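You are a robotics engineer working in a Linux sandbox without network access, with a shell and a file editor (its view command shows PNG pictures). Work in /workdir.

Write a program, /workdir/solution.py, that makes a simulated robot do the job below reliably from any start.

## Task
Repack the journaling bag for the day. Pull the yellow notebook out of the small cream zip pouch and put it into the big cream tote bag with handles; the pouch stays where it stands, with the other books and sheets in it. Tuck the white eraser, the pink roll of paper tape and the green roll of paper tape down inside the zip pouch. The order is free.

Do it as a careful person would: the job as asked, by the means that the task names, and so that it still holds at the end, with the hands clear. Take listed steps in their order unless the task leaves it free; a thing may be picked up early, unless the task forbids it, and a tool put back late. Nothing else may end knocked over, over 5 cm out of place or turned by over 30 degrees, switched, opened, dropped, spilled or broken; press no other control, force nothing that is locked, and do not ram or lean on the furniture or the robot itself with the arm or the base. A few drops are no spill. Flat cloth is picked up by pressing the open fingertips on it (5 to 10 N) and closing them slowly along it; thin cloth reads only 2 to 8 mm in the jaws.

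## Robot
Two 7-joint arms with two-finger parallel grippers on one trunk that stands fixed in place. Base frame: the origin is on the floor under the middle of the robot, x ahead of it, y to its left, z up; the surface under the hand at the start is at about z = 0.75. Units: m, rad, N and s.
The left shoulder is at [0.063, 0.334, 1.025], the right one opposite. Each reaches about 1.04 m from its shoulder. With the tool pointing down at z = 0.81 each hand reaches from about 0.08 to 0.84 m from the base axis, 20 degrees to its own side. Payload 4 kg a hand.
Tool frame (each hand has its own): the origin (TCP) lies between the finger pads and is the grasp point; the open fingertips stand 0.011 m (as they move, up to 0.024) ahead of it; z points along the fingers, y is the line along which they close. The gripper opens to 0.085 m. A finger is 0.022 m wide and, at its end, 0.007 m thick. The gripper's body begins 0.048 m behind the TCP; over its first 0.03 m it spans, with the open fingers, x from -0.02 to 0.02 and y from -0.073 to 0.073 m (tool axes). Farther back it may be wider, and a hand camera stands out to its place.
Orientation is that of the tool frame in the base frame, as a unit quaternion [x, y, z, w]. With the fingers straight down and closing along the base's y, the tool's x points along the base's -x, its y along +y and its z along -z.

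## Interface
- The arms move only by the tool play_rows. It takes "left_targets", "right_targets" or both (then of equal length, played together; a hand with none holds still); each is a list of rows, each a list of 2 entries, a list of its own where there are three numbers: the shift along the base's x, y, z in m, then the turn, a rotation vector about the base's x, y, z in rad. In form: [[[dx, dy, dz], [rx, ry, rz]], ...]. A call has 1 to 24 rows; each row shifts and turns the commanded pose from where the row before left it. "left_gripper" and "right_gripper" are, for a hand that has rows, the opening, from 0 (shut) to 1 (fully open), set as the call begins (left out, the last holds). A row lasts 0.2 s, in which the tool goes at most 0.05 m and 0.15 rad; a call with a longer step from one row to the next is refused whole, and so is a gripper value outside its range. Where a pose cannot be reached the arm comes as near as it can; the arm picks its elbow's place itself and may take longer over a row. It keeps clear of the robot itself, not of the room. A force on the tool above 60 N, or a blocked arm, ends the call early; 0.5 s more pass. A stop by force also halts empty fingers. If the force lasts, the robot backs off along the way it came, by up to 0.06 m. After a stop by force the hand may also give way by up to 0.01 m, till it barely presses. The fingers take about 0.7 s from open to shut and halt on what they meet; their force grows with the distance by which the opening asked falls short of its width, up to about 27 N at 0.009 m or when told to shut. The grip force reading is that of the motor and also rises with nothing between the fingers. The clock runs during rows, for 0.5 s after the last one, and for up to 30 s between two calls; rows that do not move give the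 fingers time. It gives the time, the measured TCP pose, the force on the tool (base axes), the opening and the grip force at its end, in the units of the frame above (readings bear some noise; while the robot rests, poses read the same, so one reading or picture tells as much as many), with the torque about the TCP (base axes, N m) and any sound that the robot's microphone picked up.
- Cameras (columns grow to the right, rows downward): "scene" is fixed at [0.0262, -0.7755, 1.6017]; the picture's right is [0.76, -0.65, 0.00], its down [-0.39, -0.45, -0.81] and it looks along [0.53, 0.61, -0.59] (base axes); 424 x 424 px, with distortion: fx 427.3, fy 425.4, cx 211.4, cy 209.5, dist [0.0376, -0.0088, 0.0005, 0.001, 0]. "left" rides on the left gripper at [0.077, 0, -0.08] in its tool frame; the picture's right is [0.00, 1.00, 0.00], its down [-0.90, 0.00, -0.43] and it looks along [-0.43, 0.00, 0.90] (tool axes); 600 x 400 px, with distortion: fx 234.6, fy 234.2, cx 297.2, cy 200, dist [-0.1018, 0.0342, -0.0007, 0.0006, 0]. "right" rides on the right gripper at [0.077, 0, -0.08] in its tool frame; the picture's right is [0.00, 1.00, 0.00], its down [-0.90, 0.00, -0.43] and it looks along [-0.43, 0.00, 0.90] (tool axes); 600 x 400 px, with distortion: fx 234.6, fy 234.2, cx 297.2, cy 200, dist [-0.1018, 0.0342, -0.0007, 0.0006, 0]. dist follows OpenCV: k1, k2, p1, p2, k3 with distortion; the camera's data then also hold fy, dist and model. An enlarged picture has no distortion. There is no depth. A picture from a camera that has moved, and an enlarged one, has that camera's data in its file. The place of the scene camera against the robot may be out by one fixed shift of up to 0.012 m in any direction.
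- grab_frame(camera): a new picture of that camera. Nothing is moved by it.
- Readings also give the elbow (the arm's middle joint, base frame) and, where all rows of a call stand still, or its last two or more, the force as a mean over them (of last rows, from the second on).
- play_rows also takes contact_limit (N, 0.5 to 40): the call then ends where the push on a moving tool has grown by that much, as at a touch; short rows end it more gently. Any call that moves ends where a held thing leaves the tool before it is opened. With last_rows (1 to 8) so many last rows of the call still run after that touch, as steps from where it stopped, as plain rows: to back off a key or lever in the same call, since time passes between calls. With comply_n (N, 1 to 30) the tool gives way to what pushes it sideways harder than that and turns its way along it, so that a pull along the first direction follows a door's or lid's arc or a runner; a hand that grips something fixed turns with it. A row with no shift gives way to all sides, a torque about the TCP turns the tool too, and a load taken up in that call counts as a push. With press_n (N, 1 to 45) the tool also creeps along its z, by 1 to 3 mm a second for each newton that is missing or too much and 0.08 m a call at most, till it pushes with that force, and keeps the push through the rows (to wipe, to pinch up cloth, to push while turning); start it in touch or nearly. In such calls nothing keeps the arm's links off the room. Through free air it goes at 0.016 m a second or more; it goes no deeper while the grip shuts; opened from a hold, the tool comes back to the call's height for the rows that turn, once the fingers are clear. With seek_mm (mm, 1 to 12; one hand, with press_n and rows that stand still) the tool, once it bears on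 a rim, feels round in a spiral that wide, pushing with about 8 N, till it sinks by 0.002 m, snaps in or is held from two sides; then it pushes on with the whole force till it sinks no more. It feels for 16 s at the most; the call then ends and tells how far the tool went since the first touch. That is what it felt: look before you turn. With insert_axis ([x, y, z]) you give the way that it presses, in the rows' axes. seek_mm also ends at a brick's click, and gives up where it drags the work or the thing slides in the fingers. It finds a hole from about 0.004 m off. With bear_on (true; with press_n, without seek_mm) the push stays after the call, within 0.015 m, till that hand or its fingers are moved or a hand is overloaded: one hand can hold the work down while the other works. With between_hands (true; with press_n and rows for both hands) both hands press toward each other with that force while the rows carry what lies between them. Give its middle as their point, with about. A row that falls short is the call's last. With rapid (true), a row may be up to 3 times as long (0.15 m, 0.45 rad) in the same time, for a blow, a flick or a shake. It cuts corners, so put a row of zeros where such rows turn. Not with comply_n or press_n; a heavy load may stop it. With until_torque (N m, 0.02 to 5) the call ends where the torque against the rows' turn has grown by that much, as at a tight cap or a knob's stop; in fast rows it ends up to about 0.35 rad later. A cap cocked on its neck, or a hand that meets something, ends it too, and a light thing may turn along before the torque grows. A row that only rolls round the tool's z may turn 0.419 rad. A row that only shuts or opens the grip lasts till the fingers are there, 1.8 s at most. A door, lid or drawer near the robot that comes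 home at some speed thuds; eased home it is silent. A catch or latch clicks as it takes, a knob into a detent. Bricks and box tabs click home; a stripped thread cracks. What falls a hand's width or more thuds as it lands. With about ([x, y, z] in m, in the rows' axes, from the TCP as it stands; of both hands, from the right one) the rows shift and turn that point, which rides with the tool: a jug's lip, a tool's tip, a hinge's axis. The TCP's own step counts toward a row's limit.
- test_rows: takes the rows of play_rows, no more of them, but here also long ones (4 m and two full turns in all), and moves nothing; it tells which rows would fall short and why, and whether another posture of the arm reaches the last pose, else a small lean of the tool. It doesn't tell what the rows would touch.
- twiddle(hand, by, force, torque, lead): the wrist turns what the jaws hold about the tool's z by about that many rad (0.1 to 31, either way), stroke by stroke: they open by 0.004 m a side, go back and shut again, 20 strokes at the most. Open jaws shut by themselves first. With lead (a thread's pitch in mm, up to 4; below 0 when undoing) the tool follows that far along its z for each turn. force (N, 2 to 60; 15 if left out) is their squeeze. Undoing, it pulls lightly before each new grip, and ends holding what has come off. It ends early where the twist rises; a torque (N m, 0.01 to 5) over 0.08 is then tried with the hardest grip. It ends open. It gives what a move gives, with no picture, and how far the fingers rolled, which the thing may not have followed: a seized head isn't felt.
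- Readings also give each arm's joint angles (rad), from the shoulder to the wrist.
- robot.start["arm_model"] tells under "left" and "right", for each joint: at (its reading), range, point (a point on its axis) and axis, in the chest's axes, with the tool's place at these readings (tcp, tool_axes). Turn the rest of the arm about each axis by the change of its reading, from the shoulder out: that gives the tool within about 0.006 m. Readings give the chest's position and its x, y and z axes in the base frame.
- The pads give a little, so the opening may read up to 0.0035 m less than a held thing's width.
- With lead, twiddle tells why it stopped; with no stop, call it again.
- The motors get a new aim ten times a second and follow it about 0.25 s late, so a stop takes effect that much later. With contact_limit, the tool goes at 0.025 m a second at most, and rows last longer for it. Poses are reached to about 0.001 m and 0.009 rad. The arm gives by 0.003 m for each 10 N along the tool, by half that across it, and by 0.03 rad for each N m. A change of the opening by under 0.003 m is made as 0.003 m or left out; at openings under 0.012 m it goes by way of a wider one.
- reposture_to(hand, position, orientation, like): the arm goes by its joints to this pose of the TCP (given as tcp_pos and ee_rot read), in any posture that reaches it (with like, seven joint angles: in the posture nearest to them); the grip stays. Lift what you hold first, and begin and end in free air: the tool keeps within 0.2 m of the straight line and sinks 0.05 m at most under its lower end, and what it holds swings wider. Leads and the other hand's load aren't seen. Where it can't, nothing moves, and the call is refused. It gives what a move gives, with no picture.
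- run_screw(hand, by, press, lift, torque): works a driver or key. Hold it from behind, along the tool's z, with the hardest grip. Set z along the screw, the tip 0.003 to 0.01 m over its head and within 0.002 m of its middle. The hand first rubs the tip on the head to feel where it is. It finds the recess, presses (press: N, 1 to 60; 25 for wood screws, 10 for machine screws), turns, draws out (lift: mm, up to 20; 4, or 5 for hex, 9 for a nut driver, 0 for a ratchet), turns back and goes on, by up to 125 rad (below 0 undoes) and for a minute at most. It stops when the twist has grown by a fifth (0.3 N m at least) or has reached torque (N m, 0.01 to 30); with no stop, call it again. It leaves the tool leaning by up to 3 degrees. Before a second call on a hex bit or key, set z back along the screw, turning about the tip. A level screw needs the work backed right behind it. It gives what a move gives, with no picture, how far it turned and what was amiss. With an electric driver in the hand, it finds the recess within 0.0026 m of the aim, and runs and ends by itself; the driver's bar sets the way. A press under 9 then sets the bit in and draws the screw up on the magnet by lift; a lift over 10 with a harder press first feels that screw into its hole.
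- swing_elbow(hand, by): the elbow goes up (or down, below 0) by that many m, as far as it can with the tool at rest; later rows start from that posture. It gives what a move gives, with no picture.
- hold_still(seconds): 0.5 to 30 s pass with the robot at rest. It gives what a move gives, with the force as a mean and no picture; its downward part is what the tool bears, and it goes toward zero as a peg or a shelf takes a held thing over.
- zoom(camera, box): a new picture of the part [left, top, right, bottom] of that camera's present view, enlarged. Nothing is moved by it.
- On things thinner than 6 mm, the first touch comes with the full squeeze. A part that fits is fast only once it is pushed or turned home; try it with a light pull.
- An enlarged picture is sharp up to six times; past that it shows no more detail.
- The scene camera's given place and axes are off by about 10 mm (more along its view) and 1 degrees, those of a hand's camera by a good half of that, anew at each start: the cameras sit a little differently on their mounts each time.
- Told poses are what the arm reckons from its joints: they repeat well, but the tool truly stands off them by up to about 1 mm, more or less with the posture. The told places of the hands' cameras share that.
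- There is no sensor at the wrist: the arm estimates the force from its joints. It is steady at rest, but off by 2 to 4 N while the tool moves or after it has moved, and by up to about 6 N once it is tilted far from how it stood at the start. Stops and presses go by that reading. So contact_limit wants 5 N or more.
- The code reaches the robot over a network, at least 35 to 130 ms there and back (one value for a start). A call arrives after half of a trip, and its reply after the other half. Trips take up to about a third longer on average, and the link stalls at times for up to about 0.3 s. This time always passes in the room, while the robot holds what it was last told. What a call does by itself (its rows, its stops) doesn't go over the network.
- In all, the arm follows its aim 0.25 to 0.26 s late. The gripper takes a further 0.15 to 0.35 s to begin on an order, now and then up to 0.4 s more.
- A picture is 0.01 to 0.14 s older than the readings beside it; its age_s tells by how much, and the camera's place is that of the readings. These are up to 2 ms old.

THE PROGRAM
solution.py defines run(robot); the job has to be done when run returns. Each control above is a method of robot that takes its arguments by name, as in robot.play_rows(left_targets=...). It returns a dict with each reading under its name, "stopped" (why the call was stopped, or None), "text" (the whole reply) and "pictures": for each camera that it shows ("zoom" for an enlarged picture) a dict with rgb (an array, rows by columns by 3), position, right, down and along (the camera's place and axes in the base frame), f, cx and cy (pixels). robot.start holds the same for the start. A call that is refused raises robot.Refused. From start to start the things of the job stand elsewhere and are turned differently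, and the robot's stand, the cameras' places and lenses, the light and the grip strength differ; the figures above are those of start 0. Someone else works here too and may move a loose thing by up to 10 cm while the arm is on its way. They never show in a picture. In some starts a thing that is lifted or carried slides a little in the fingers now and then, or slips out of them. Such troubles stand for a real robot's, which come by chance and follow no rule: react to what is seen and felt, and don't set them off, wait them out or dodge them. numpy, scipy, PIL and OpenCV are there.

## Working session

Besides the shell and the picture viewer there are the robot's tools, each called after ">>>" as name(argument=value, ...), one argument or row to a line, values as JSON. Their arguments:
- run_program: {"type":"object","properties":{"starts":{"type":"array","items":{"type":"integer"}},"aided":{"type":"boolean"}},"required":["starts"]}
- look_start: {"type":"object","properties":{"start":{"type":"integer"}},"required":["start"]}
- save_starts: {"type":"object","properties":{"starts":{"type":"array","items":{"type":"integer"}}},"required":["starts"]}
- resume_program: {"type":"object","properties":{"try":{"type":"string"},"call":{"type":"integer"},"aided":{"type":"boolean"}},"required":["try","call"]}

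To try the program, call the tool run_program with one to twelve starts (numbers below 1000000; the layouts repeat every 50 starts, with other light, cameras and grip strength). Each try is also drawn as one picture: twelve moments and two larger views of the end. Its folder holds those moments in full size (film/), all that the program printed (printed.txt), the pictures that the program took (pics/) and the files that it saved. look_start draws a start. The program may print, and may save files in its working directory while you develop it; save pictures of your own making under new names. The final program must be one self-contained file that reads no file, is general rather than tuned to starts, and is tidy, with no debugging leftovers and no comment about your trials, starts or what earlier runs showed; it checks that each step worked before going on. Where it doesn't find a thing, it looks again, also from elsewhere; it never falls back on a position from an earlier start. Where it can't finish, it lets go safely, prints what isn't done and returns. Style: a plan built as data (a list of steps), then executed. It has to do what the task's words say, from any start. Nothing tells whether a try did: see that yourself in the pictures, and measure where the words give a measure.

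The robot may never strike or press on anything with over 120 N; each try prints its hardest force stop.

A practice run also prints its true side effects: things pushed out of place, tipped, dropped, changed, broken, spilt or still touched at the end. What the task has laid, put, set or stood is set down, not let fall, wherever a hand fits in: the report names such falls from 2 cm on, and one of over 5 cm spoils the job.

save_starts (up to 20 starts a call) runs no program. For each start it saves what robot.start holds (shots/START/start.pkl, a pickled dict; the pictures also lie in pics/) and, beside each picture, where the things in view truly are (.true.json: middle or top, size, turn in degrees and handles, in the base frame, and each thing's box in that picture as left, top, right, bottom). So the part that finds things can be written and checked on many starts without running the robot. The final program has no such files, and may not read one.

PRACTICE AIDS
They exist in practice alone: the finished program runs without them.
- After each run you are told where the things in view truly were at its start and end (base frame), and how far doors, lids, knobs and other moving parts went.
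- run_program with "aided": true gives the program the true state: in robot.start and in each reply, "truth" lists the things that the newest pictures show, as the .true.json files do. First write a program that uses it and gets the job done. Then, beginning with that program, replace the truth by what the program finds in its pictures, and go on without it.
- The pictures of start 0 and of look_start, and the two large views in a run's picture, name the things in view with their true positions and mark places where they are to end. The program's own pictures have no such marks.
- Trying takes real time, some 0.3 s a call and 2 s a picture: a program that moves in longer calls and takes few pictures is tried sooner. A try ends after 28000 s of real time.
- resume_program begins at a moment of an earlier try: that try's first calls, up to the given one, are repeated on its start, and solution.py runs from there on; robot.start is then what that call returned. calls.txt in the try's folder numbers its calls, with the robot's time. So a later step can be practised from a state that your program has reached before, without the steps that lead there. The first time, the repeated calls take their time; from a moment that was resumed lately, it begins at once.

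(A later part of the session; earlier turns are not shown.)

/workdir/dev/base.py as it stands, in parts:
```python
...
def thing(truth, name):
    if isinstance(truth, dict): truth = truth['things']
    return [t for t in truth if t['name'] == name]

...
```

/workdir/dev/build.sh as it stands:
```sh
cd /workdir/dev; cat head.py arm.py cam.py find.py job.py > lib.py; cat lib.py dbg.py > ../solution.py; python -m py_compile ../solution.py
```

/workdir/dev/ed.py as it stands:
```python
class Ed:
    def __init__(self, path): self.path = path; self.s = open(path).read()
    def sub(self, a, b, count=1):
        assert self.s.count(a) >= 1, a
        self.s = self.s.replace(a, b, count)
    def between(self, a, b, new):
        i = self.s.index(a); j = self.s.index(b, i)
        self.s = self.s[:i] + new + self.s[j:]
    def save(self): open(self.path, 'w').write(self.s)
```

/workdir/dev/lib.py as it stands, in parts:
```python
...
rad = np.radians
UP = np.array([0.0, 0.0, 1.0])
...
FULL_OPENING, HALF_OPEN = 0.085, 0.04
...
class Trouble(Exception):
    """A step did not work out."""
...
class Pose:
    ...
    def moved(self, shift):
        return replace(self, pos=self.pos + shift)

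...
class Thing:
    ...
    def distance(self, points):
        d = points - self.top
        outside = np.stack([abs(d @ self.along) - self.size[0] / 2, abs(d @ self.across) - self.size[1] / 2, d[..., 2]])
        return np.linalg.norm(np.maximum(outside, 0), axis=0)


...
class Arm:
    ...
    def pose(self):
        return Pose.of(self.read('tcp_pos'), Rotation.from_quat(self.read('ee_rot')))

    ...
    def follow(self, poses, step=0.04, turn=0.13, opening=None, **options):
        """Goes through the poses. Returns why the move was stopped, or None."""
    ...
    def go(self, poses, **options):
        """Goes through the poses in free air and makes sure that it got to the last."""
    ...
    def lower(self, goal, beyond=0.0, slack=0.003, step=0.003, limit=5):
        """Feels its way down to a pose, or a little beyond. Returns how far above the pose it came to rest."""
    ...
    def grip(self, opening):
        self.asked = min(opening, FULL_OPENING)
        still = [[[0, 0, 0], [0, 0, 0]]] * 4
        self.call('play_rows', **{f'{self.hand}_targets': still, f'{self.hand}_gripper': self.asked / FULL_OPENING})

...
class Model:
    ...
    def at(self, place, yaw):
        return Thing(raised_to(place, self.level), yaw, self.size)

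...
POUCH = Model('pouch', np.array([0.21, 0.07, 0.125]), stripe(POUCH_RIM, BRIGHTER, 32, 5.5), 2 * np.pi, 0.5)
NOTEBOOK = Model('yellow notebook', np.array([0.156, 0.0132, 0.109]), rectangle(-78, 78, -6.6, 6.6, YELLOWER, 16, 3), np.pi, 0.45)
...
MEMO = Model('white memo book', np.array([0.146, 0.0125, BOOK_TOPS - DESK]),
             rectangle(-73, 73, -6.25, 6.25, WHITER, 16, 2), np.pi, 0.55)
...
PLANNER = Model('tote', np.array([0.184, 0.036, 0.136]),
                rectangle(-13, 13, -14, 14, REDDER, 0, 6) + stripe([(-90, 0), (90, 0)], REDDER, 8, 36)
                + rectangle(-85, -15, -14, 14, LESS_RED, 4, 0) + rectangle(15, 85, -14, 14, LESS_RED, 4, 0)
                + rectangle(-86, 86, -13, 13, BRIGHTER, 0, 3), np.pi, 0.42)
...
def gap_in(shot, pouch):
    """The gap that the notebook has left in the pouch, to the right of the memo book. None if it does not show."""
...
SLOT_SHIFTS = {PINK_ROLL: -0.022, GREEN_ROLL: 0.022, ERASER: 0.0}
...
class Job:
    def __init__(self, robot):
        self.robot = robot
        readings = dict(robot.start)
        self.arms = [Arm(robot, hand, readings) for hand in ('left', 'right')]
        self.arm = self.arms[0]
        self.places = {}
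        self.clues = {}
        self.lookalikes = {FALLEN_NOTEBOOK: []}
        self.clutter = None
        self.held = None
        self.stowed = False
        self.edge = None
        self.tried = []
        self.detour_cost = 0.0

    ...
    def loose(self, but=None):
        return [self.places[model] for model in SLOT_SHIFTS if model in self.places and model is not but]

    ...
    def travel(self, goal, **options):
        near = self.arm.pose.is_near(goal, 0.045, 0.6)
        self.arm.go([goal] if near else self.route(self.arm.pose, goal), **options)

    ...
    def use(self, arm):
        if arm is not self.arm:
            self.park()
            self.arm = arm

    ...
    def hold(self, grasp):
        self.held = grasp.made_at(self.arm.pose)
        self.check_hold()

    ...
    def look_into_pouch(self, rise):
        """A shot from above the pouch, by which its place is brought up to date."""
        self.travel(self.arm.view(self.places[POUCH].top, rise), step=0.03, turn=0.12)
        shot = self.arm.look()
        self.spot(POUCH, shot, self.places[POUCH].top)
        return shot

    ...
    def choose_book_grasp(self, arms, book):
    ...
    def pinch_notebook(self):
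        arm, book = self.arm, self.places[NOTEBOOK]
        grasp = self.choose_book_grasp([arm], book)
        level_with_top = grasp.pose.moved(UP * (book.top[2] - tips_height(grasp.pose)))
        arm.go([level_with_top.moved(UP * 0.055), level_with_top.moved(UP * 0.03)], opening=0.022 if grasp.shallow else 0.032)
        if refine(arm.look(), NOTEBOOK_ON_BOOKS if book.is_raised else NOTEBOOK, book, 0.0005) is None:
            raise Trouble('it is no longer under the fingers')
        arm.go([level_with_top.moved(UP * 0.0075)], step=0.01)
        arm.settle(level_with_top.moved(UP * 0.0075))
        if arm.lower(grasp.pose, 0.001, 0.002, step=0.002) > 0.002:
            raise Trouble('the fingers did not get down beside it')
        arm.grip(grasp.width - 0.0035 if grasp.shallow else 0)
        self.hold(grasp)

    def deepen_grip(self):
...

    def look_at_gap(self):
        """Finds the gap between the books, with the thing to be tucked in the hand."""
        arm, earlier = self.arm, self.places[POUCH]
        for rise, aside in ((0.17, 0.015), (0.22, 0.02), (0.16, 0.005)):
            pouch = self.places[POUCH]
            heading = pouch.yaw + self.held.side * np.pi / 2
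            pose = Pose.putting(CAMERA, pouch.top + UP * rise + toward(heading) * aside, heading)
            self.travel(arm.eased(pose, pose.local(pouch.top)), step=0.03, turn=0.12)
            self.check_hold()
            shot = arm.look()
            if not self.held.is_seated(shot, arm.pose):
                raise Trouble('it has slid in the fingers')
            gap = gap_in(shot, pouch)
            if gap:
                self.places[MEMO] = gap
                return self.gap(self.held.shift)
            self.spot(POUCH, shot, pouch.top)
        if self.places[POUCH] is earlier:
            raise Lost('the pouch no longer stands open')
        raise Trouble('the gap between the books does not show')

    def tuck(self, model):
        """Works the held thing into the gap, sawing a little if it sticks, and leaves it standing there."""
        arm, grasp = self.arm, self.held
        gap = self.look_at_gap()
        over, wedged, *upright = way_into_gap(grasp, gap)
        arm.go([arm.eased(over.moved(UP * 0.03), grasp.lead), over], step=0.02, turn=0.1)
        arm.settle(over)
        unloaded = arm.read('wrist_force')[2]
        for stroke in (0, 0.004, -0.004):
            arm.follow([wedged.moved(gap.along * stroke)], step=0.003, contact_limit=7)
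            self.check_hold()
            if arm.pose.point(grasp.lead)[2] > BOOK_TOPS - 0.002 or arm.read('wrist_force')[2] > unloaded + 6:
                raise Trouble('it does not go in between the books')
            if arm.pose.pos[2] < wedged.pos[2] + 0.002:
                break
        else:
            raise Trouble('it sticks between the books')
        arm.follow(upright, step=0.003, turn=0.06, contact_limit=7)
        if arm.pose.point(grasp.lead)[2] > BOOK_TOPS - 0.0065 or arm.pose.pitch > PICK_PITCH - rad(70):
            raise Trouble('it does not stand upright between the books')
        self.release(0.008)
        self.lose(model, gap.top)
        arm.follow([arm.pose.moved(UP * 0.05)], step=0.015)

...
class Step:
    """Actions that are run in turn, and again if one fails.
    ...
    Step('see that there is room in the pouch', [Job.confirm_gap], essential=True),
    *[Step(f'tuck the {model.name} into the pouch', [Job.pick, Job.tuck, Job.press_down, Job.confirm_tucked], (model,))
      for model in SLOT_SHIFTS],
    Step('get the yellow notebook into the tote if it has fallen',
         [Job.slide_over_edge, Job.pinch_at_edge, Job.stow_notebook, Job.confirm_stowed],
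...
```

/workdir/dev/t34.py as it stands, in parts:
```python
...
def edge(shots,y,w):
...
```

```bash
cd /workdir/dev; cat > e10b.py <<'E'
from ed import Ed
e = Ed('job.py')
e.sub('''        self.stowed = False
        self.edge = None
''', '''        self.stowed = False
        self.gap_is_shut = False
        self.edge = None
''')
e.sub('''    def look_at_gap(self):''', '''    def reopen_gap(self):
        """If the books have tipped into the gap, parts them again with a fingertip on either side of the memo book's edge."""
        if not self.gap_is_shut:
            return
        self.gap_is_shut = False
        gap = self.places[MEMO]
        seam = gap.top + gap.across * gap.size[1] / 2
        to_middle = gap.across * ((self.places[POUCH].top - seam) @ gap.across + 0.002)
        grasp = self.choose_book_grasp(self.arms, NOTEBOOK.at(seam, gap.yaw))
        self.use(grasp.arm)
        arm = self.arm
        self.travel(grasp.pose.moved(UP * 0.05), opening=0.006)
        arm.go([grasp.pose.moved(UP * 0.01)], step=0.01)
        if arm.lower(grasp.pose, 0.003, step=0.002) > 0.003:
            raise Trouble('something lies on the books')
        touching = arm.pose
        for share in (0.5, 1.0):
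            arm.follow([touching.moved(to_middle * share)] * 3, step=0.002, opening=0.006 + 0.017 * share, press_n=4)
        arm.go([arm.pose.moved(UP * 0.05)], step=0.006)
        arm.grip(FULL_OPENING)

    def look_at_gap(self):''')
e.sub('''                raise Trouble('it does not go in between the books')''', '''                self.gap_is_shut = True
                raise Trouble('it does not go in between the books')''')
e.sub('''    *[Step(f'tuck the {model.name} into the pouch', [Job.pick, Job.tuck, Job.press_down, Job.confirm_tucked], (model,))
      for model in SLOT_SHIFTS],''', '''    *[Step(f'tuck the {model.name} into the pouch',
           [Job.reopen_gap, Job.pick, Job.tuck, Job.press_down, Job.confirm_tucked], (model,))
      for model in SLOT_SHIFTS],''')
e.sub('def reopen_gap(self):', 'def reopen_gap(self, _model):')
e.save()
E
python e10b.py; sh build.sh; cat > y3.py <<'E'


def run(robot):
    job = Job(robot)
    job.arm = arm = job.arms[1]
    arm.mount[:] = [-0.00206, -0.00053, 0.00418, -0.00576, -0.00717, -0.00391]
    job.lookalikes[POUCH] = []
    job.places[POUCH] = POUCH.at([0.6694, -0.2044], rad(-10))
    job.places[PLANNER] = PLANNER.at([1.0, -0.026], rad(90))
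    def see(tag):
        shot = job.look_into_pouch(0.2); pouch = job.places[POUCH]
        gap = gap_in(shot, pouch)
        print(tag, pouch.top.round(4), round(np.degrees(pouch.yaw), 1), round(pouch.score, 2), gap and ((gap.top - pouch.top) @ pouch.across * 1e3, gap.size[1] * 1e3))
        for t in arm.readings.get('truth') or []:
            if t['name'] in ('grey notebook', 'white memo book'): print('   ', {k: v for k, v in t.items() if k != 'box'})
        return gap, pouch
    for k in range(3):
        gap, pouch = see('before')
        job.places[MEMO] = gap
        job.gap_is_shut = True
        job.reopen_gap(None)
    see('after')
E
cat lib.py y3.py > ../solution.py
```

```text
(no output)
```

>>> resume_program(
  try="064_start403",
  call=74,
  aided=true,
)

```text
start 403: the program ran to its end; ended at 212 s after 33 calls; force stops 0; side effects: yellow notebook was dropped, not set down; yellow notebook was let fall 15 cm into its place; picture: runs/073_start403/film.png
truly, at the start (base frame, m): yellow notebook middle [0.677, -0.206, 0.808], turned 82.0 degrees; canvas tote bag middle [0.968, -0.026, 0.834]; eraser middle [0.492, -0.061, 0.756], turned -132.0 degrees; canvas zip pouch middle [0.671, -0.205, 0.808]; washi tape roll middle [0.421, 0.082, 0.757], turned 20.0 degrees; washi tape roll middle [0.592, -0.076, 0.757], turned -156.0 degrees
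truly, at the end (base frame, m): yellow notebook middle [0.702, -0.069, 0.755], turned -105.0 degrees; canvas tote bag middle [0.968, -0.026, 0.834]; eraser middle [0.492, -0.061, 0.756], turned -132.0 degrees; canvas zip pouch middle [0.672, -0.205, 0.808]; washi tape roll middle [0.421, 0.082, 0.757], turned 20.0 degrees; washi tape roll middle [0.592, -0.076, 0.757], turned -156.0 degrees; pouch zip slider middle [0.766, -0.217, 0.873], turned 169.0 degrees; zip pull middle [0.762, -0.228, 0.867], turned to 25.0 degrees (shut 0.0, open 25.0); sticker sheet middle [0.663, -0.229, 0.807], its own corners [[0.605, -0.224, 0.751], [0.72, -0.239, 0.751], [0.72, -0.235, 0.862], [0.605, -0.22, 0.862]], 10% lying open; kraft card middle [0.666, -0.232, 0.807], its own corners [[0.622, -0.228, 0.751], [0.711, -0.239, 0.751], [0.711, -0.235, 0.863], [0.622, -0.223, 0.863]], 12% lying open; sticker sheet middle [0.663, -0.228, 0.805], its own corners [[0.602, -0.222, 0.751], [0.723, -0.237, 0.751], [0.723, -0.235, 0.859], [0.602, -0.219, 0.859]], 10% lying open; grey notebook cover middle [0.671, -0.212, 0.803], turned to 0.0 degrees (shut 0.0, open 180.0); grey notebook middle [0.67, -0.22, 0.802], turned 83.0 degrees; key ring middle [0.761, -0.236, 0.852], turned to -10.6 degrees (shut 0.0, open 120.0); white memo book middle [0.681, -0.192, 0.803], turned -98.0 degrees; white memo book cover middle [0.681, -0.186, 0.804], turned to -0.0 degrees (shut 0.0, open 180.0)
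truly, parts that move: zip pull turns from 0 (shut) to 25 (open) degrees: 25 at the start, 25 to 25 on the way, 25 at the end; grey notebook cover turns from 0 (shut) to 180 (open) degrees: -0 at the start, -0 to -0 on the way, 0 at the end; white memo book cover turns from 0 (shut) to 180 (open) degrees: -0 at the start, -0 to -0 on the way, -0 at the end; key ring turns from 0 (shut) to 120 (open) degrees: -8.6 at the start, -10.6 to -8.6 on the way, -10.6 at the end; black sticker album cover turns from 0 (shut) to 180 (open) degrees: -0 at the start, -0 to -0 on the way, -0 at the end
before [ 0.6694 -0.2044  0.875 ] -10.0 0.0 (np.float64(-15.22381283079437), np.float64(17.2))
    {'name': 'grey notebook', 'centre': [0.67, -0.22, 0.802], 'size': [0.103, 0.144, 0.015], 'yaw': 89.0, 'tilt': 90, 'foot_top_z': [0.751, 0.854]}
    {'name': 'white memo book', 'centre': [0.676, -0.198, 0.803], 'size': [0.104, 0.146, 0.011], 'yaw': -97.0, 'tilt': 81, 'foot_top_z': [0.751, 0.855]}
before [ 0.6724 -0.2057  0.875 ] 351.5 0.59 (np.float64(0.7201448657288759), np.float64(12.0))
    {'name': 'grey notebook', 'centre': [0.67, -0.22, 0.802], 'size': [0.103, 0.144, 0.015], 'yaw': 83.0, 'tilt': 90, 'foot_top_z': [0.751, 0.854]}
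    {'name': 'white memo book', 'centre': [0.678, -0.191, 0.803], 'size': [0.104, 0.146, 0.011], 'yaw': -97.0, 'tilt': 88, 'foot_top_z': [0.751, 0.855]}
before [ 0.6722 -0.2068  0.875 ] 351.7 0.55 (np.float64(2.0469726490902995), np.float64(11.600000000000003))
    {'name': 'grey notebook', 'centre': [0.67, -0.22, 0.802], 'size': [0.103, 0.144, 0.015], 'yaw': 83.0, 'tilt': 90, 'foot_top_z': [0.751, 0.854]}
    {'name': 'white memo book', 'centre': [0.679, -0.191, 0.803], 'size': [0.104, 0.146, 0.011], 'yaw': -98.0, 'tilt': 88, 'foot_top_z': [0.751, 0.855]}
after [ 0.6729 -0.2073  0.875 ] 351.5 0.52 (np.float64(2.2839268793895315), np.float64(11.6))
    {'name': 'grey notebook', 'centre': [0.67, -0.22, 0.802], 'size': [0.103, 0.144, 0.015], 'yaw': 83.0, 'tilt': 90, 'foot_top_z': [0.751, 0.854]}
    {'name': 'white memo book', 'centre': [0.681, -0.192, 0.803], 'size': [0.104, 0.146, 0.011], 'yaw': -98.0, 'tilt': 88, 'foot_top_z': [0.751, 0.855]}
```

```bash
cd /workdir/runs; for d in 05[0-9]* 06[0-3]*; do [ -f $d/log.txt ] && awk -v d=$d '/pinch_notebook/{f=1} f&&/lower/{l=$3" "$6" "$7} f&&/hold w/{printf "%s lower %s hold %s %s", d, l, $4, $6; f=0; g=1} g&&/TROUBLE/{print "  ->", $4, substr($0,40,50); g=0} g&&/stow_notebook/{print " ok"; g=0} END{if(g)print ""}' $d/log.txt; done | cut -c1-150
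```

```text
062_start316 lower 0.6 2.9]  hold 13.2 0.9  -> lift_notebook le('the right arm was stopped: stopped in row 3 (r
062_start316 lower 0.0 3.8]  hold 13.2 1.9  -> lift_notebook le('the right arm was stopped: stopped in row 5 (r
062_start316 lower 0.5 5.0]  hold 13.7 3.8  -> lift_notebook le('the right arm was stopped: stopped in row 4 (r
062_start316 lower 0.5 5.3]  hold 13.7 0.9  -> hold ingers do not hold it') w 0.0 [ 666.3 -354.1  965.
062_start329 lower 0.5 2.6]  hold 13.6 0.7 ok
062_start337 lower -0.3 1.7]  hold 13.6 -0.0 ok
062_start340 lower 0.6 2.7]  hold 13.6 0.8 ok
062_start341 lower 0.6 2.1]  hold 13.6 1.0 ok
062_start342 lower 1.4 5.2]  hold 13.6 1.6 ok
062_start345 lower 0.5 2.4]  hold 13.2 0.9 ok
062_start348 lower -0.0 2.9]  hold 13.5 0.3 ok
062_start349 lower 0.3 3.9]  hold 13.1 0.5  -> lift_off_pouch ble('the fingers do not hold it') w 0.0 [ 636.4 -2
062_start353 lower -0.0 -0.5]  hold 13.6 0.4  -> lift_notebook le('the right arm was stopped: stopped in row 4 (r
062_start353 lower 0.1 0.3]  hold 13.6 0.1 ok
062_start361 lower 0.6 1.5]  hold 13.7 0.8 ok
062_start362 lower 0.3 0.8]  hold 13.6 0.6 ok
```

```bash
cd /workdir/dev; cat > e10c.py <<'E'
from ed import Ed
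e = Ed('job.py')
e.sub('opening=0.006 + 0.017 * share', 'opening=0.006 + 0.02 * share')
e.sub('''        if arm.lower(grasp.pose, 0.001, 0.002, step=0.002) > 0.002:
            raise Trouble('the fingers did not get down beside it')
        arm.grip(grasp.width - 0.0035 if grasp.shallow else 0)
        self.hold(grasp)
''', '''        # The fingertips reach further as they close, so they are nearly shut before they are set on the neighbours.
        if arm.lower(grasp.pose.moved(UP * 0.0015), slack=0.0015, step=0.002) > 0.0015:
            raise Trouble('the fingers did not get down beside it')
        arm.grip(grasp.width + 0.0025)
        arm.lower(grasp.pose, 0.001, 0.002, step=0.002)
        arm.grip(grasp.width - 0.0035 if grasp.shallow else 0)
        self.hold(grasp)
        if grasp.shallow and arm.pose.pos[2] > grasp.pose.pos[2] + 0.0025:
            raise Trouble('the fingers hold too little of it')
''')
e.save()
E
python e10c.py; sh build.sh; grep -n "def reopen_gap" -A22 job.py; cp lib.py ../solution.py; python -m pyflakes lib.py 2>&1 | head; awk 'length>130' lib.py
```

```text
644:    def reopen_gap(self, _model):
645-        """If the books have tipped into the gap, parts them again with a fingertip on either side of the memo book's edge."""
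646-        if not self.gap_is_shut:
647-            return
648-        self.gap_is_shut = False
649-        gap = self.places[MEMO]
650-        seam = gap.top + gap.across * gap.size[1] / 2
651-        to_middle = gap.across * ((self.places[POUCH].top - seam) @ gap.across + 0.002)
652-        grasp = self.choose_book_grasp(self.arms, NOTEBOOK.at(seam, gap.yaw))
653-        self.use(grasp.arm)
654-        arm = self.arm
655-        self.travel(grasp.pose.moved(UP * 0.05), opening=0.006)
656-        arm.go([grasp.pose.moved(UP * 0.01)], step=0.01)
657-        if arm.lower(grasp.pose, 0.003, step=0.002) > 0.003:
658-            raise Trouble('something lies on the books')
659-        touching = arm.pose
660-        for share in (0.5, 1.0):
661-            arm.follow([touching.moved(to_middle * share)] * 3, step=0.002, opening=0.006 + 0.02 * share, press_n=4)
662-        arm.go([arm.pose.moved(UP * 0.05)], step=0.006)
663-        arm.grip(FULL_OPENING)
664-
665-    def look_at_gap(self):
666-        """Finds the gap between the books, with the thing to be tucked in the hand."""
python3.13: No module named pyflakes
                brushed = self.clutter.share(swept) + sum((thing.distance(swept) == 0).mean() for thing in self.bags + self.loose())
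```

```bash
cd /workdir/dev; cat > e10d.py <<'E'
from ed import Ed
e = Ed('job.py')
e.sub('def reopen_gap(self, _model):', 'def make_room(self, model):')
e.sub('Job.reopen_gap', 'Job.make_room')
e.sub('''        touching = arm.pose
        for share in (0.5, 1.0):
            arm.follow([touching.moved(to_middle * share)] * 3, step=0.002, opening=0.006 + 0.02 * share, press_n=4)
''', '''        touching, spread = arm.pose, model.size[2] + 0.005
        for share in (0.5, 1.0):
            arm.follow([touching.moved(to_middle * share)] * 3, step=0.002, opening=0.006 + spread * share, press_n=4)
''')
e.sub('''                brushed = self.clutter.share(swept) + sum((thing.distance(swept) == 0).mean() for thing in self.bags + self.loose())
''', '''                brushed = self.clutter.share(swept)
                brushed += sum((thing.distance(swept) == 0).mean() for thing in self.bags + self.loose())
''')
e.save()
E
python e10d.py; sh build.sh; cp lib.py ../solution.py; cp lib.py lib_v9.py; cp job.py job_v9.py; cp find.py find_v9.py
```

```text
(no output)
```

>>> run_program(
  starts=[451,454,457,458,463,465,467,469,470,472,473,474],
  aided=false,
)

```text
start 451: the program ran to its end; ended at 612 s after 282 calls; force stops 0; side effects: grey notebook cover was changed; picture: runs/074_start451/film.png
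truly, at the start (base frame, m): yellow notebook middle [0.727, -0.006, 0.808], turned 82.0 degrees; canvas tote bag middle [1.018, 0.174, 0.834]; eraser middle [0.506, -0.125, 0.756], turned -146.0 degrees; canvas zip pouch middle [0.721, -0.005, 0.808]; washi tape roll middle [0.61, 0.179, 0.757], turned -88.0 degrees; washi tape roll middle [0.555, 0.297, 0.757], turned -151.0 degrees
truly, at the end (base frame, m): yellow notebook middle [0.969, 0.183, 0.808], turned -180.0 degrees; canvas tote bag middle [1.017, 0.174, 0.834]; eraser middle [0.677, 0.002, 0.827], turned 82.0 degrees; canvas zip pouch middle [0.722, -0.006, 0.808]
truly, parts that move: zip pull turns from 0 (shut) to 25 (open) degrees: -5.7 at the start, -5.7 to 25 on the way, 22.7 at the end; white memo book cover turns from 0 (shut) to 180 (open) degrees: -0 at the start, -0 to -0 on the way, -0 at the end; yellow notebook cover turns from 0 (shut) to 180 (open) degrees: 0 at the start, -0.1 to 0 on the way, -0 at the end; pink sticker book cover turns from 0 (shut) to 180 (open) degrees: -0 at the start, -0 to -0 on the way, -0 at the end; key ring turns from 0 (shut) to 120 (open) degrees: -2.6 at the start, -28.1 to -0.6 on the way, -13.5 at the end; lobster clasp turns from 0 (shut) to 110 (open) degrees: -1.8 at the start, -13.7 to -1.8 on the way, -11.3 at the end; flowered planner strap turns from 0 (shut) to 90 (open) degrees: -0 at the start, -0 to -0 on the way, -0 at the end; flowered planner cover turns from 0 (shut) to 180 (open) degrees: 0 at the start, 0 to 0 on the way, 0 at the end
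tuck the green roll into the pouch: it does not stand upright between the books
tuck the green roll into the pouch: the right arm was stopped: stopped in row 16 (right hand): the held thing left the tool; the commanded pose is now the measured one
tuck the green roll into the pouch: the right arm was stopped: stopped in row 9 (right hand): the held thing left the tool; the commanded pose is now the measured one
tuck the green roll into the pouch: it does not stand upright between the books
tuck the green roll into the pouch: the right arm was stopped: stopped in row 10 (right hand): the held thing left the tool; the commanded pose is now the measured one
tuck the eraser into the pouch: the left arm was stopped: stopped in row 9 (left hand): the held thing left the tool; the commanded pose is now the measured one

start 454: the program ran to its end; ended at 319 s after 145 calls; force stops 0; side effects: none; picture: runs/074_start454/film.png
truly, at the start (base frame, m): yellow notebook middle [0.677, -0.056, 0.808], turned 82.0 degrees; canvas tote bag middle [0.968, 0.124, 0.834]; eraser middle [0.484, 0.131, 0.756], turned 31.0 degrees; canvas zip pouch middle [0.671, -0.055, 0.808]; washi tape roll middle [0.663, 0.13, 0.757], turned 111.0 degrees; washi tape roll middle [0.456, 0.365, 0.757], turned 59.0 degrees
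truly, at the end (base frame, m): yellow notebook middle [0.916, 0.136, 0.808], turned -180.0 degrees; canvas tote bag middle [0.967, 0.124, 0.834]; eraser middle [0.663, -0.054, 0.782], turned -105.0 degrees; canvas zip pouch middle [0.671, -0.055, 0.808]; washi tape roll middle [0.609, -0.044, 0.772], turned 171.0 degrees
truly, parts that move: flowered planner strap turns from 0 (shut) to 90 (open) degrees: -0 at the start, -0 to -0 on the way, -0 at the end; pink sticker book cover turns from 0 (shut) to 180 (open) degrees: -0 at the start, -0 to -0 on the way, -0 at the end; zip pull turns from 0 (shut) to 25 (open) degrees: -5.7 at the start, -5.7 to 25 on the way, 25 at the end; key ring turns from 0 (shut) to 120 (open) degrees: -2.6 at the start, -30.1 to -0.7 on the way, -20.6 at the end; lobster clasp turns from 0 (shut) to 110 (open) degrees: -1.8 at the start, -15.7 to -1.8 on the way, -8.4 at the end; grey notebook cover turns from 0 (shut) to 180 (open) degrees: -0 at the start, -0 to -0 on the way, 0 at the end; flowered planner cover turns from 0 (shut) to 180 (open) degrees: 0 at the start, 0 to 0 on the way, 0 at the end; black journal cover turns from 0 (shut) to 180 (open) degrees: 1 at the start, 1 to 14.5 on the way, 4.2 at the end

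start 457: the program ran to its end; ended at 331 s after 145 calls; force stops 0; side effects: none; picture: runs/074_start457/film.png
truly, at the start (base frame, m): yellow notebook middle [0.677, -0.156, 0.808], turned 82.0 degrees; canvas tote bag middle [0.968, 0.024, 0.834]; eraser middle [0.22, -0.147, 0.756], turned 96.0 degrees; canvas zip pouch middle [0.671, -0.155, 0.808]; washi tape roll middle [0.323, 0.098, 0.757], turned -54.0 degrees; washi tape roll middle [0.517, 0.294, 0.757], turned -38.0 degrees; sticker sheet middle [0.663, -0.179, 0.807], its own corners [[0.605, -0.173, 0.751], [0.72, -0.189, 0.751], [0.72, -0.185, 0.862], [0.606, -0.17, 0.862]], 10% lying open; sticker sheet middle [0.663, -0.178, 0.805], its own corners [[0.602, -0.171, 0.751], [0.723, -0.187, 0.751], [0.723, -0.185, 0.859], [0.603, -0.169, 0.859]], 10% lying open; kraft card middle [0.666, -0.182, 0.807], its own corners [[0.621, -0.177, 0.751], [0.711, -0.189, 0.751], [0.711, -0.185, 0.863], [0.622, -0.173, 0.863]], 11% lying open; grey notebook middle [0.67, -0.17, 0.802], turned 83.0 degrees; grey notebook cover middle [0.671, -0.162, 0.803], turned to -0.0 degrees (shut 0.0, open 180.0); yellow notebook cover middle [0.678, -0.149, 0.807], turned to 0.0 degrees (shut 0.0, open 180.0); zip pull middle [0.759, -0.178, 0.877], turned to -5.7 degrees (shut 0.0, open 25.0); white memo book middle [0.679, -0.14, 0.803], turned -89.0 degrees; white memo book cover middle [0.68, -0.133, 0.804], turned to -0.0 degrees (shut 0.0, open 180.0); black sticker album cover middle [0.679, -0.128, 0.8], turned to -0.0 degrees (shut 0.0, open 180.0)
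truly, at the end (base frame, m): yellow notebook middle [0.922, 0.023, 0.808], turned -179.0 degrees; canvas tote bag middle [0.967, 0.024, 0.834]; canvas zip pouch middle [0.671, -0.155, 0.808]; washi tape roll middle [0.739, -0.163, 0.771], turned 172.0 degrees
truly, parts that move: grey notebook cover turns from 0 (shut) to 180 (open) degrees: -0 at the start, -0 to -0 on the way, 0 at the end; yellow notebook cover turns from 0 (shut) to 180 (open) degrees: 0 at the start, 0 to 0 on the way, 0 at the end; zip pull turns from 0 (shut) to 25 (open) degrees: -5.7 at the start, -5.7 to 25 on the way, 25 at the end; white memo book cover turns from 0 (shut) to 180 (open) degrees: -0 at the start, -0 to -0 on the way, -0 at the end; black sticker album cover turns from 0 (shut) to 180 (open) degrees: -0 at the start, -0 to -0 on the way, -0 at the end; pink sticker book cover turns from 0 (shut) to 180 (open) degrees: -0 at the start, -0 to -0 on the way, -0 at the end; key ring turns from 0 (shut) to 120 (open) degrees: -2.6 at the start, -30 to -2 on the way, -20.9 at the end; lobster clasp turns from 0 (shut) to 110 (open) degrees: -1.8 at the start, -16.1 to -1.8 on the way, -9.8 at the end

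start 458: the program ran to its end; ended at 312 s after 141 calls; force stops 0; side effects: none; picture: runs/074_start458/film.png
truly, at the start (base frame, m): yellow notebook middle [0.677, -0.056, 0.808], turned 82.0 degrees; canvas tote bag middle [0.968, 0.124, 0.834]; eraser middle [0.318, 0.013, 0.756], turned -125.0 degrees; canvas zip pouch middle [0.671, -0.055, 0.808]; washi tape roll middle [0.638, -0.16, 0.757], turned 9.0 degrees; washi tape roll middle [0.767, 0.33, 0.757], turned 15.0 degrees
truly, at the end (base frame, m): yellow notebook middle [0.916, 0.136, 0.808], turned -180.0 degrees; canvas tote bag middle [0.967, 0.124, 0.834]; eraser middle [0.643, -0.051, 0.78], turned 172.0 degrees; canvas zip pouch middle [0.671, -0.055, 0.808]; washi tape roll middle [0.736, -0.062, 0.771], turned -9.0 degrees; washi tape roll middle [0.605, -0.043, 0.772], turned -8.0 degrees
truly, parts that move: flowered planner strap turns from 0 (shut) to 90 (open) degrees: -0 at the start, -0 to -0 on the way, -0 at the end; pink sticker book cover turns from 0 (shut) to 180 (open) degrees: -0 at the start, -0 to -0 on the way, -0 at the end; zip pull turns from 0 (shut) to 25 (open) degrees: -5.7 at the start, -5.7 to 25 on the way, 25 at the end; key ring turns from 0 (shut) to 120 (open) degrees: -2.6 at the start, -30.1 to -1.4 on the way, -21.8 at the end; lobster clasp turns from 0 (shut) to 110 (open) degrees: -1.8 at the start, -15.5 to -1.8 on the way, -11.9 at the end; grey notebook cover turns from 0 (shut) to 180 (open) degrees: -0 at the start, -0 to 0.1 on the way, 0 at the end; yellow notebook cover turns from 0 (shut) to 180 (open) degrees: 0 at the start, 0 to 0 on the way, -0 at the end; flowered planner cover turns from 0 (shut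) to 180 (open) degrees: 0 at the start, 0 to 0 on the way, 0 at the end

start 463: the program ran to its end; ended at 308 s after 153 calls; force stops 0; side effects: none; picture: runs/074_start463/film.png
truly, at the start (base frame, m): yellow notebook middle [0.677, 0.144, 0.808], turned 82.0 degrees; canvas tote bag middle [0.968, 0.324, 0.834]; eraser middle [0.312, 0.501, 0.756], turned -89.0 degrees; canvas zip pouch middle [0.671, 0.145, 0.808]; washi tape roll middle [0.511, 0.528, 0.757], turned 157.0 degrees; washi tape roll middle [0.653, 0.53, 0.757], turned 83.0 degrees
truly, at the end (base frame, m): yellow notebook middle [0.92, 0.337, 0.808], turned 177.0 degrees; canvas tote bag middle [0.967, 0.324, 0.835]; eraser middle [0.672, 0.145, 0.782], turned -163.0 degrees; canvas zip pouch middle [0.671, 0.145, 0.808]; washi tape roll middle [0.626, 0.154, 0.772], turned 172.0 degrees; washi tape roll middle [0.736, 0.138, 0.771], turned 172.0 degrees
truly, parts that move: white memo book cover turns from 0 (shut) to 180 (open) degrees: -0 at the start, -0 to -0 on the way, -0 at the end; yellow notebook cover turns from 0 (shut) to 180 (open) degrees: 0 at the start, -0.1 to 0 on the way, -0 at the end; zip pull turns from 0 (shut) to 25 (open) degrees: -5.7 at the start, -5.7 to 25 on the way, 25 at the end; key ring turns from 0 (shut) to 120 (open) degrees: -2.6 at the start, -30.2 to -2.6 on the way, -21.6 at the end; lobster clasp turns from 0 (shut) to 110 (open) degrees: -1.8 at the start, -14.8 to -1.8 on the way, -10.9 at the end; flowered planner strap turns from 0 (shut) to 90 (open) degrees: -0 at the start, -0 to -0 on the way, -0 at the end; flowered planner cover turns from 0 (shut) to 180 (open) degrees: 0 at the start, 0 to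 0 on the way, 0 at the end; black journal cover turns from 0 (shut) to 180 (open) degrees: 1 at the start, -0 to 1 on the way, -0 at the end
tuck the pink roll into the pouch: the left arm was stopped: stopped in row 16 (left hand): the held thing left the tool; the commanded pose is now the measured one

start 465: the program ran to its end; ended at 312 s after 148 calls; force stops 0; side effects: none; picture: runs/074_start465/film.png
truly, at the start (base frame, m): yellow notebook middle [0.677, -0.256, 0.808], turned 82.0 degrees; canvas tote bag middle [0.968, -0.076, 0.834]; eraser middle [0.375, -0.373, 0.756], turned -159.0 degrees; canvas zip pouch middle [0.671, -0.255, 0.808]; washi tape roll middle [0.673, -0.109, 0.757], turned 134.0 degrees; washi tape roll middle [0.575, 0.187, 0.757], turned 115.0 degrees
truly, at the end (base frame, m): yellow notebook middle [0.922, -0.076, 0.808], turned -2.0 degrees; canvas tote bag middle [0.967, -0.076, 0.834]; canvas zip pouch middle [0.671, -0.255, 0.808]; washi tape roll middle [0.643, -0.249, 0.772], turned 176.0 degrees; washi tape roll middle [0.688, -0.255, 0.771], turned 172.0 degrees
truly, parts that move: yellow notebook cover turns from 0 (shut) to 180 (open) degrees: 0 at the start, 0 to 0 on the way, -0 at the end; zip pull turns from 0 (shut) to 25 (open) degrees: -5.7 at the start, -5.7 to 25 on the way, 25 at the end; white memo book cover turns from 0 (shut) to 180 (open) degrees: -0 at the start, -0 to -0 on the way, -0 at the end; pink sticker book cover turns from 0 (shut) to 180 (open) degrees: -0 at the start, -0 to -0 on the way, -0 at the end; grey notebook cover turns from 0 (shut) to 180 (open) degrees: -0 at the start, -0 to -0 on the way, 0 at the end; key ring turns from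 0 (shut) to 120 (open) degrees: -2.6 at the start, -28.9 to 0.5 on the way, -21.3 at the end; lobster clasp turns from 0 (shut) to 110 (open) degrees: -1.8 at the start, -15.9 to -1.8 on the way, -9.5 at the end; flowered planner strap turns from 0 (shut) to 90 (open) degrees: -0 at the start, -0 to -0 on the way, -0 at the end

start 467: the program ran to its end; ended at 309 s after 141 calls; force stops 0; side effects: none; picture: runs/074_start467/film.png
truly, at the start (base frame, m): yellow notebook middle [0.677, -0.256, 0.808], turned 82.0 degrees; canvas tote bag middle [0.968, -0.076, 0.834]; eraser middle [0.46, 0.126, 0.756], turned 163.0 degrees; canvas zip pouch middle [0.671, -0.255, 0.808]; washi tape roll middle [0.531, 0.022, 0.757], turned 72.0 degrees; washi tape roll middle [0.56, 0.255, 0.757], turned -34.0 degrees
truly, at the end (base frame, m): yellow notebook middle [0.922, -0.079, 0.808], turned -178.0 degrees; canvas tote bag middle [0.967, -0.076, 0.834]; eraser middle [0.613, -0.244, 0.782], turned -84.0 degrees; canvas zip pouch middle [0.671, -0.255, 0.808]; washi tape roll middle [0.69, -0.256, 0.771], turned 174.0 degrees
truly, parts that move: yellow notebook cover turns from 0 (shut) to 180 (open) degrees: 0 at the start, -0.1 to 0 on the way, 0 at the end; zip pull turns from 0 (shut) to 25 (open) degrees: -5.7 at the start, -5.7 to 25 on the way, 25 at the end; white memo book cover turns from 0 (shut) to 180 (open) degrees: -0 at the start, -0 to -0 on the way, -0 at the end; grey notebook cover turns from 0 (shut) to 180 (open) degrees: -0 at the start, -0 to -0 on the way, 0 at the end; key ring turns from 0 (shut) to 120 (open) degrees: -2.6 at the start, -30.9 to -1.2 on the way, -21.8 at the end; lobster clasp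 turns from 0 (shut) to 110 (open) degrees: -1.8 at the start, -17.2 to -1.8 on the way, -10.1 at the end; flowered planner strap turns from 0 (shut) to 90 (open) degrees: -0 at the start, -0 to -0 on the way, -0 at the end; flowered planner cover turns from 0 (shut) to 180 (open) degrees: 0 at the start, 0 to 0 on the way, 0 at the end

start 469: the program ran to its end; ended at 332 s after 160 calls; force stops 0; side effects: none; picture: runs/074_start469/film.png
truly, at the start (base frame, m): yellow notebook middle [0.677, -0.056, 0.808], turned 82.0 degrees; canvas tote bag middle [0.968, 0.124, 0.834]; eraser middle [0.239, 0.062, 0.756], turned 58.0 degrees; canvas zip pouch middle [0.671, -0.055, 0.808]; washi tape roll middle [0.694, 0.212, 0.757], turned -111.0 degrees; washi tape roll middle [0.553, 0.319, 0.757], turned 40.0 degrees
truly, at the end (base frame, m): yellow notebook middle [0.916, 0.135, 0.808], turned 180.0 degrees; canvas tote bag middle [0.967, 0.124, 0.835]; eraser middle [0.648, -0.053, 0.798], turned 173.0 degrees; canvas zip pouch middle [0.671, -0.055, 0.808]; washi tape roll middle [0.667, -0.052, 0.772], turned -7.0 degrees; washi tape roll middle [0.605, -0.043, 0.771], turned -8.0 degrees
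truly, parts that move: flowered planner strap turns from 0 (shut) to 90 (open) degrees: -0 at the start, -0 to -0 on the way, -0 at the end; pink sticker book cover turns from 0 (shut) to 180 (open) degrees: -0 at the start, -0 to -0 on the way, -0 at the end; zip pull turns from 0 (shut) to 25 (open) degrees: -5.7 at the start, -5.7 to 25 on the way, 25 at the end; key ring turns from 0 (shut) to 120 (open) degrees: -2.6 at the start, -29.1 to 0.5 on the way, -20.8 at the end; lobster clasp turns from 0 (shut) to 110 (open) degrees: -1.8 at the start, -13.9 to -1.8 on the way, -11.7 at the end; grey notebook cover turns from 0 (shut) to 180 (open) degrees: -0 at the start, -0 to -0 on the way, -0 at the end; yellow notebook cover turns from 0 (shut) to 180 (open) degrees: 0 at the start, 0 to 0 on the way, -0 at the end; flowered planner cover turns from 0 (shut) to 180 (open) degrees: 0 at the start, 0 to 0 on the way, 0 at the end
take the yellow notebook out of the pouch for the tote: the left arm was stopped: stopped in row 4 (left hand): the held thing left the tool; the commanded pose is now the measured one

start 470: the program ran to its end; ended at 355 s after 165 calls; force stops 0; side effects: none; picture: runs/074_start470/film.png
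truly, at the start (base frame, m): yellow notebook middle [0.677, -0.056, 0.808], turned 82.0 degrees; canvas tote bag middle [0.968, 0.124, 0.834]; eraser middle [0.432, -0.148, 0.756], turned -156.0 degrees; canvas zip pouch middle [0.671, -0.055, 0.808]; washi tape roll middle [0.547, 0.227, 0.757], turned 12.0 degrees; washi tape roll middle [0.451, 0.196, 0.757], turned -164.0 degrees
truly, at the end (base frame, m): yellow notebook middle [0.916, 0.136, 0.808], turned -180.0 degrees; canvas tote bag middle [0.967, 0.124, 0.835]; eraser middle [0.648, -0.051, 0.778], turned -8.0 degrees; canvas zip pouch middle [0.671, -0.056, 0.808]; washi tape roll middle [0.605, -0.043, 0.772], turned -8.0 degrees; washi tape roll middle [0.71, -0.06, 0.772], turned 173.0 degrees
truly, parts that move: flowered planner strap turns from 0 (shut) to 90 (open) degrees: -0 at the start, -0 to -0 on the way, -0 at the end; pink sticker book cover turns from 0 (shut) to 180 (open) degrees: -0 at the start, -0 to -0 on the way, -0 at the end; zip pull turns from 0 (shut) to 25 (open) degrees: -5.7 at the start, -5.7 to 25 on the way, 25 at the end; key ring turns from 0 (shut) to 120 (open) degrees: -2.6 at the start, -30.2 to -0.9 on the way, -19.3 at the end; lobster clasp turns from 0 (shut) to 110 (open) degrees: -1.8 at the start, -16.9 to -1.8 on the way, -9.6 at the end; grey notebook cover turns from 0 (shut) to 180 (open) degrees: -0 at the start, -0 to -0 on the way, -0 at the end; yellow notebook cover turns from 0 (shut) to 180 (open) degrees: 0 at the start, -0.1 to 0 on the way, -0 at the end; flowered planner cover turns from 0 (shut) to 180 (open) degrees: 0 at the start, 0 to 0 on the way, 0 at the end
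tuck the eraser into the pouch: it does not stand upright between the books

start 472: the program ran to its end; ended at 387 s after 180 calls; force stops 0; side effects: none; picture: runs/074_start472/film.png
truly, at the start (base frame, m): yellow notebook middle [0.677, -0.156, 0.808], turned 82.0 degrees; canvas tote bag middle [0.968, 0.024, 0.834]; eraser middle [0.611, -0.047, 0.756], turned -142.0 degrees; canvas zip pouch middle [0.671, -0.155, 0.808]; washi tape roll middle [0.512, 0.139, 0.757], turned -112.0 degrees; washi tape roll middle [0.696, 0.007, 0.757], turned -13.0 degrees; sticker sheet middle [0.663, -0.179, 0.807], its own corners [[0.605, -0.173, 0.751], [0.72, -0.189, 0.751], [0.72, -0.185, 0.862], [0.606, -0.169, 0.862]], 10% lying open; sticker sheet middle [0.663, -0.178, 0.805], its own corners [[0.602, -0.171, 0.751], [0.723, -0.187, 0.751], [0.724, -0.185, 0.859], [0.603, -0.169, 0.859]], 10% lying open; kraft card middle [0.666, -0.181, 0.807], its own corners [[0.621, -0.177, 0.751], [0.711, -0.189, 0.751], [0.711, -0.185, 0.863], [0.622, -0.173, 0.863]], 11% lying open; grey notebook middle [0.67, -0.17, 0.802], turned 83.0 degrees; grey notebook cover middle [0.671, -0.162, 0.803], turned to -0.0 degrees (shut 0.0, open 180.0); yellow notebook cover middle [0.678, -0.149, 0.807], turned to 0.0 degrees (shut 0.0, open 180.0); white memo book middle [0.679, -0.139, 0.803], turned -89.0 degrees; zip pull middle [0.759, -0.178, 0.877], turned to -5.7 degrees (shut 0.0, open 25.0); white memo book cover middle [0.68, -0.133, 0.804], turned to -0.0 degrees (shut 0.0, open 180.0); black sticker album cover middle [0.679, -0.128, 0.8], turned to -0.0 degrees (shut 0.0, open 180.0)
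truly, at the end (base frame, m): yellow notebook middle [0.923, 0.021, 0.808], turned 67.0 degrees; canvas tote bag middle [0.967, 0.024, 0.835]; canvas zip pouch middle [0.671, -0.155, 0.808]; washi tape roll middle [0.667, -0.154, 0.772], turned 174.0 degrees; washi tape roll middle [0.711, -0.159, 0.772], turned 174.0 degrees
truly, parts that move: grey notebook cover turns from 0 (shut) to 180 (open) degrees: -0 at the start, -0 to -0 on the way, 0 at the end; yellow notebook cover turns from 0 (shut) to 180 (open) degrees: 0 at the start, 0 to 0 on the way, 0 at the end; zip pull turns from 0 (shut) to 25 (open) degrees: -5.7 at the start, -5.7 to 25 on the way, 25 at the end; white memo book cover turns from 0 (shut) to 180 (open) degrees: -0 at the start, -0 to -0 on the way, -0 at the end; black sticker album cover turns from 0 (shut) to 180 (open) degrees: -0 at the start, -0 to -0 on the way, -0 at the end; pink sticker book cover turns from 0 (shut) to 180 (open) degrees: -0 at the start, -0 to -0 on the way, -0 at the end; key ring turns from 0 (shut) to 120 (open) degrees: -2.6 at the start, -30 to -1.3 on the way, -20.1 at the end; lobster clasp turns from 0 (shut) to 110 (open) degrees: -1.8 at the start, -18.7 to -1.8 on the way, -9.6 at the end
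tuck the green roll into the pouch: the right arm was stopped: stopped in row 22 (right hand): the held thing left the tool; the commanded pose is now the measured one
tuck the eraser into the pouch: it does not stand upright between the books

start 473: the program ran to its end; ended at 311 s after 145 calls; force stops 0; side effects: none; picture: runs/074_start473/film.png
truly, at the start (base frame, m): yellow notebook middle [0.677, -0.106, 0.808], turned 82.0 degrees; canvas tote bag middle [0.968, 0.074, 0.834]; eraser middle [0.308, -0.123, 0.756], turned 35.0 degrees; canvas zip pouch middle [0.671, -0.105, 0.808]; washi tape roll middle [0.53, 0.166, 0.757], turned 96.0 degrees; washi tape roll middle [0.635, 0.234, 0.757], turned 165.0 degrees
truly, at the end (base frame, m): yellow notebook middle [0.916, 0.085, 0.808], turned -180.0 degrees; canvas tote bag middle [0.967, 0.074, 0.834]; eraser middle [0.681, -0.106, 0.782], turned 130.0 degrees; canvas zip pouch middle [0.671, -0.105, 0.808]; washi tape roll middle [0.609, -0.097, 0.771], turned 173.0 degrees
truly, parts that move: pink sticker book cover turns from 0 (shut) to 180 (open) degrees: -0 at the start, -0 to -0 on the way, -0 at the end; zip pull turns from 0 (shut) to 25 (open) degrees: -5.7 at the start, -5.7 to 25 on the way, 25 at the end; lobster clasp turns from 0 (shut) to 110 (open) degrees: -1.8 at the start, -17.5 to -1.8 on the way, -8.8 at the end; grey notebook cover turns from 0 (shut) to 180 (open) degrees: -0 at the start, -0 to -0 on the way, 0 at the end; yellow notebook cover turns from 0 (shut) to 180 (open) degrees: 0 at the start, 0 to 0 on the way, -0 at the end; flowered planner strap turns from 0 (shut) to 90 (open) degrees: -0 at the start, -0 to -0 on the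 way, -0 at the end; flowered planner cover turns from 0 (shut) to 180 (open) degrees: 0 at the start, 0 to 0 on the way, 0 at the end; black journal cover turns from 0 (shut) to 180 (open) degrees: 1 at the start, 1 to 15.5 on the way, 5 at the end

start 474: the program ran to its end; ended at 369 s after 168 calls; force stops 0; side effects: none; picture: runs/074_start474/film.png
truly, at the start (base frame, m): yellow notebook middle [0.677, -0.056, 0.808], turned 82.0 degrees; canvas tote bag middle [0.968, 0.124, 0.834]; eraser middle [0.528, 0.09, 0.756], turned -120.0 degrees; canvas zip pouch middle [0.671, -0.055, 0.808]; washi tape roll middle [0.667, 0.06, 0.757], turned -131.0 degrees; washi tape roll middle [0.776, 0.287, 0.757], turned 151.0 degrees
truly, at the end (base frame, m): yellow notebook middle [0.919, 0.139, 0.808], turned 180.0 degrees; canvas tote bag middle [0.967, 0.124, 0.834]; eraser middle [0.671, -0.056, 0.823], turned -33.0 degrees; canvas zip pouch middle [0.671, -0.055, 0.808]; washi tape roll middle [0.672, -0.054, 0.771], turned -9.0 degrees; washi tape roll middle [0.734, -0.062, 0.772], turned -8.0 degrees
truly, parts that move: flowered planner strap turns from 0 (shut) to 90 (open) degrees: -0 at the start, -0 to -0 on the way, -0 at the end; pink sticker book cover turns from 0 (shut) to 180 (open) degrees: -0 at the start, -0 to -0 on the way, -0 at the end; zip pull turns from 0 (shut) to 25 (open) degrees: -5.7 at the start, -5.7 to 25 on the way, 25 at the end; key ring turns from 0 (shut) to 120 (open) degrees: -2.6 at the start, -29.2 to -1 on the way, -19.4 at the end; lobster clasp turns from 0 (shut) to 110 (open) degrees: -1.8 at the start, -16.1 to -1.8 on the way, -8.7 at the end; grey notebook cover turns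 from 0 (shut) to 180 (open) degrees: -0 at the start, -0 to -0 on the way, -0 at the end; flowered planner cover turns from 0 (shut) to 180 (open) degrees: 0 at the start, 0 to 0 on the way, 0 at the end; black journal cover turns from 0 (shut) to 180 (open) degrees: 1 at the start, 1 to 9.4 on the way, 1.1 at the end
tuck the eraser into the pouch: it does not stand upright between the books
```

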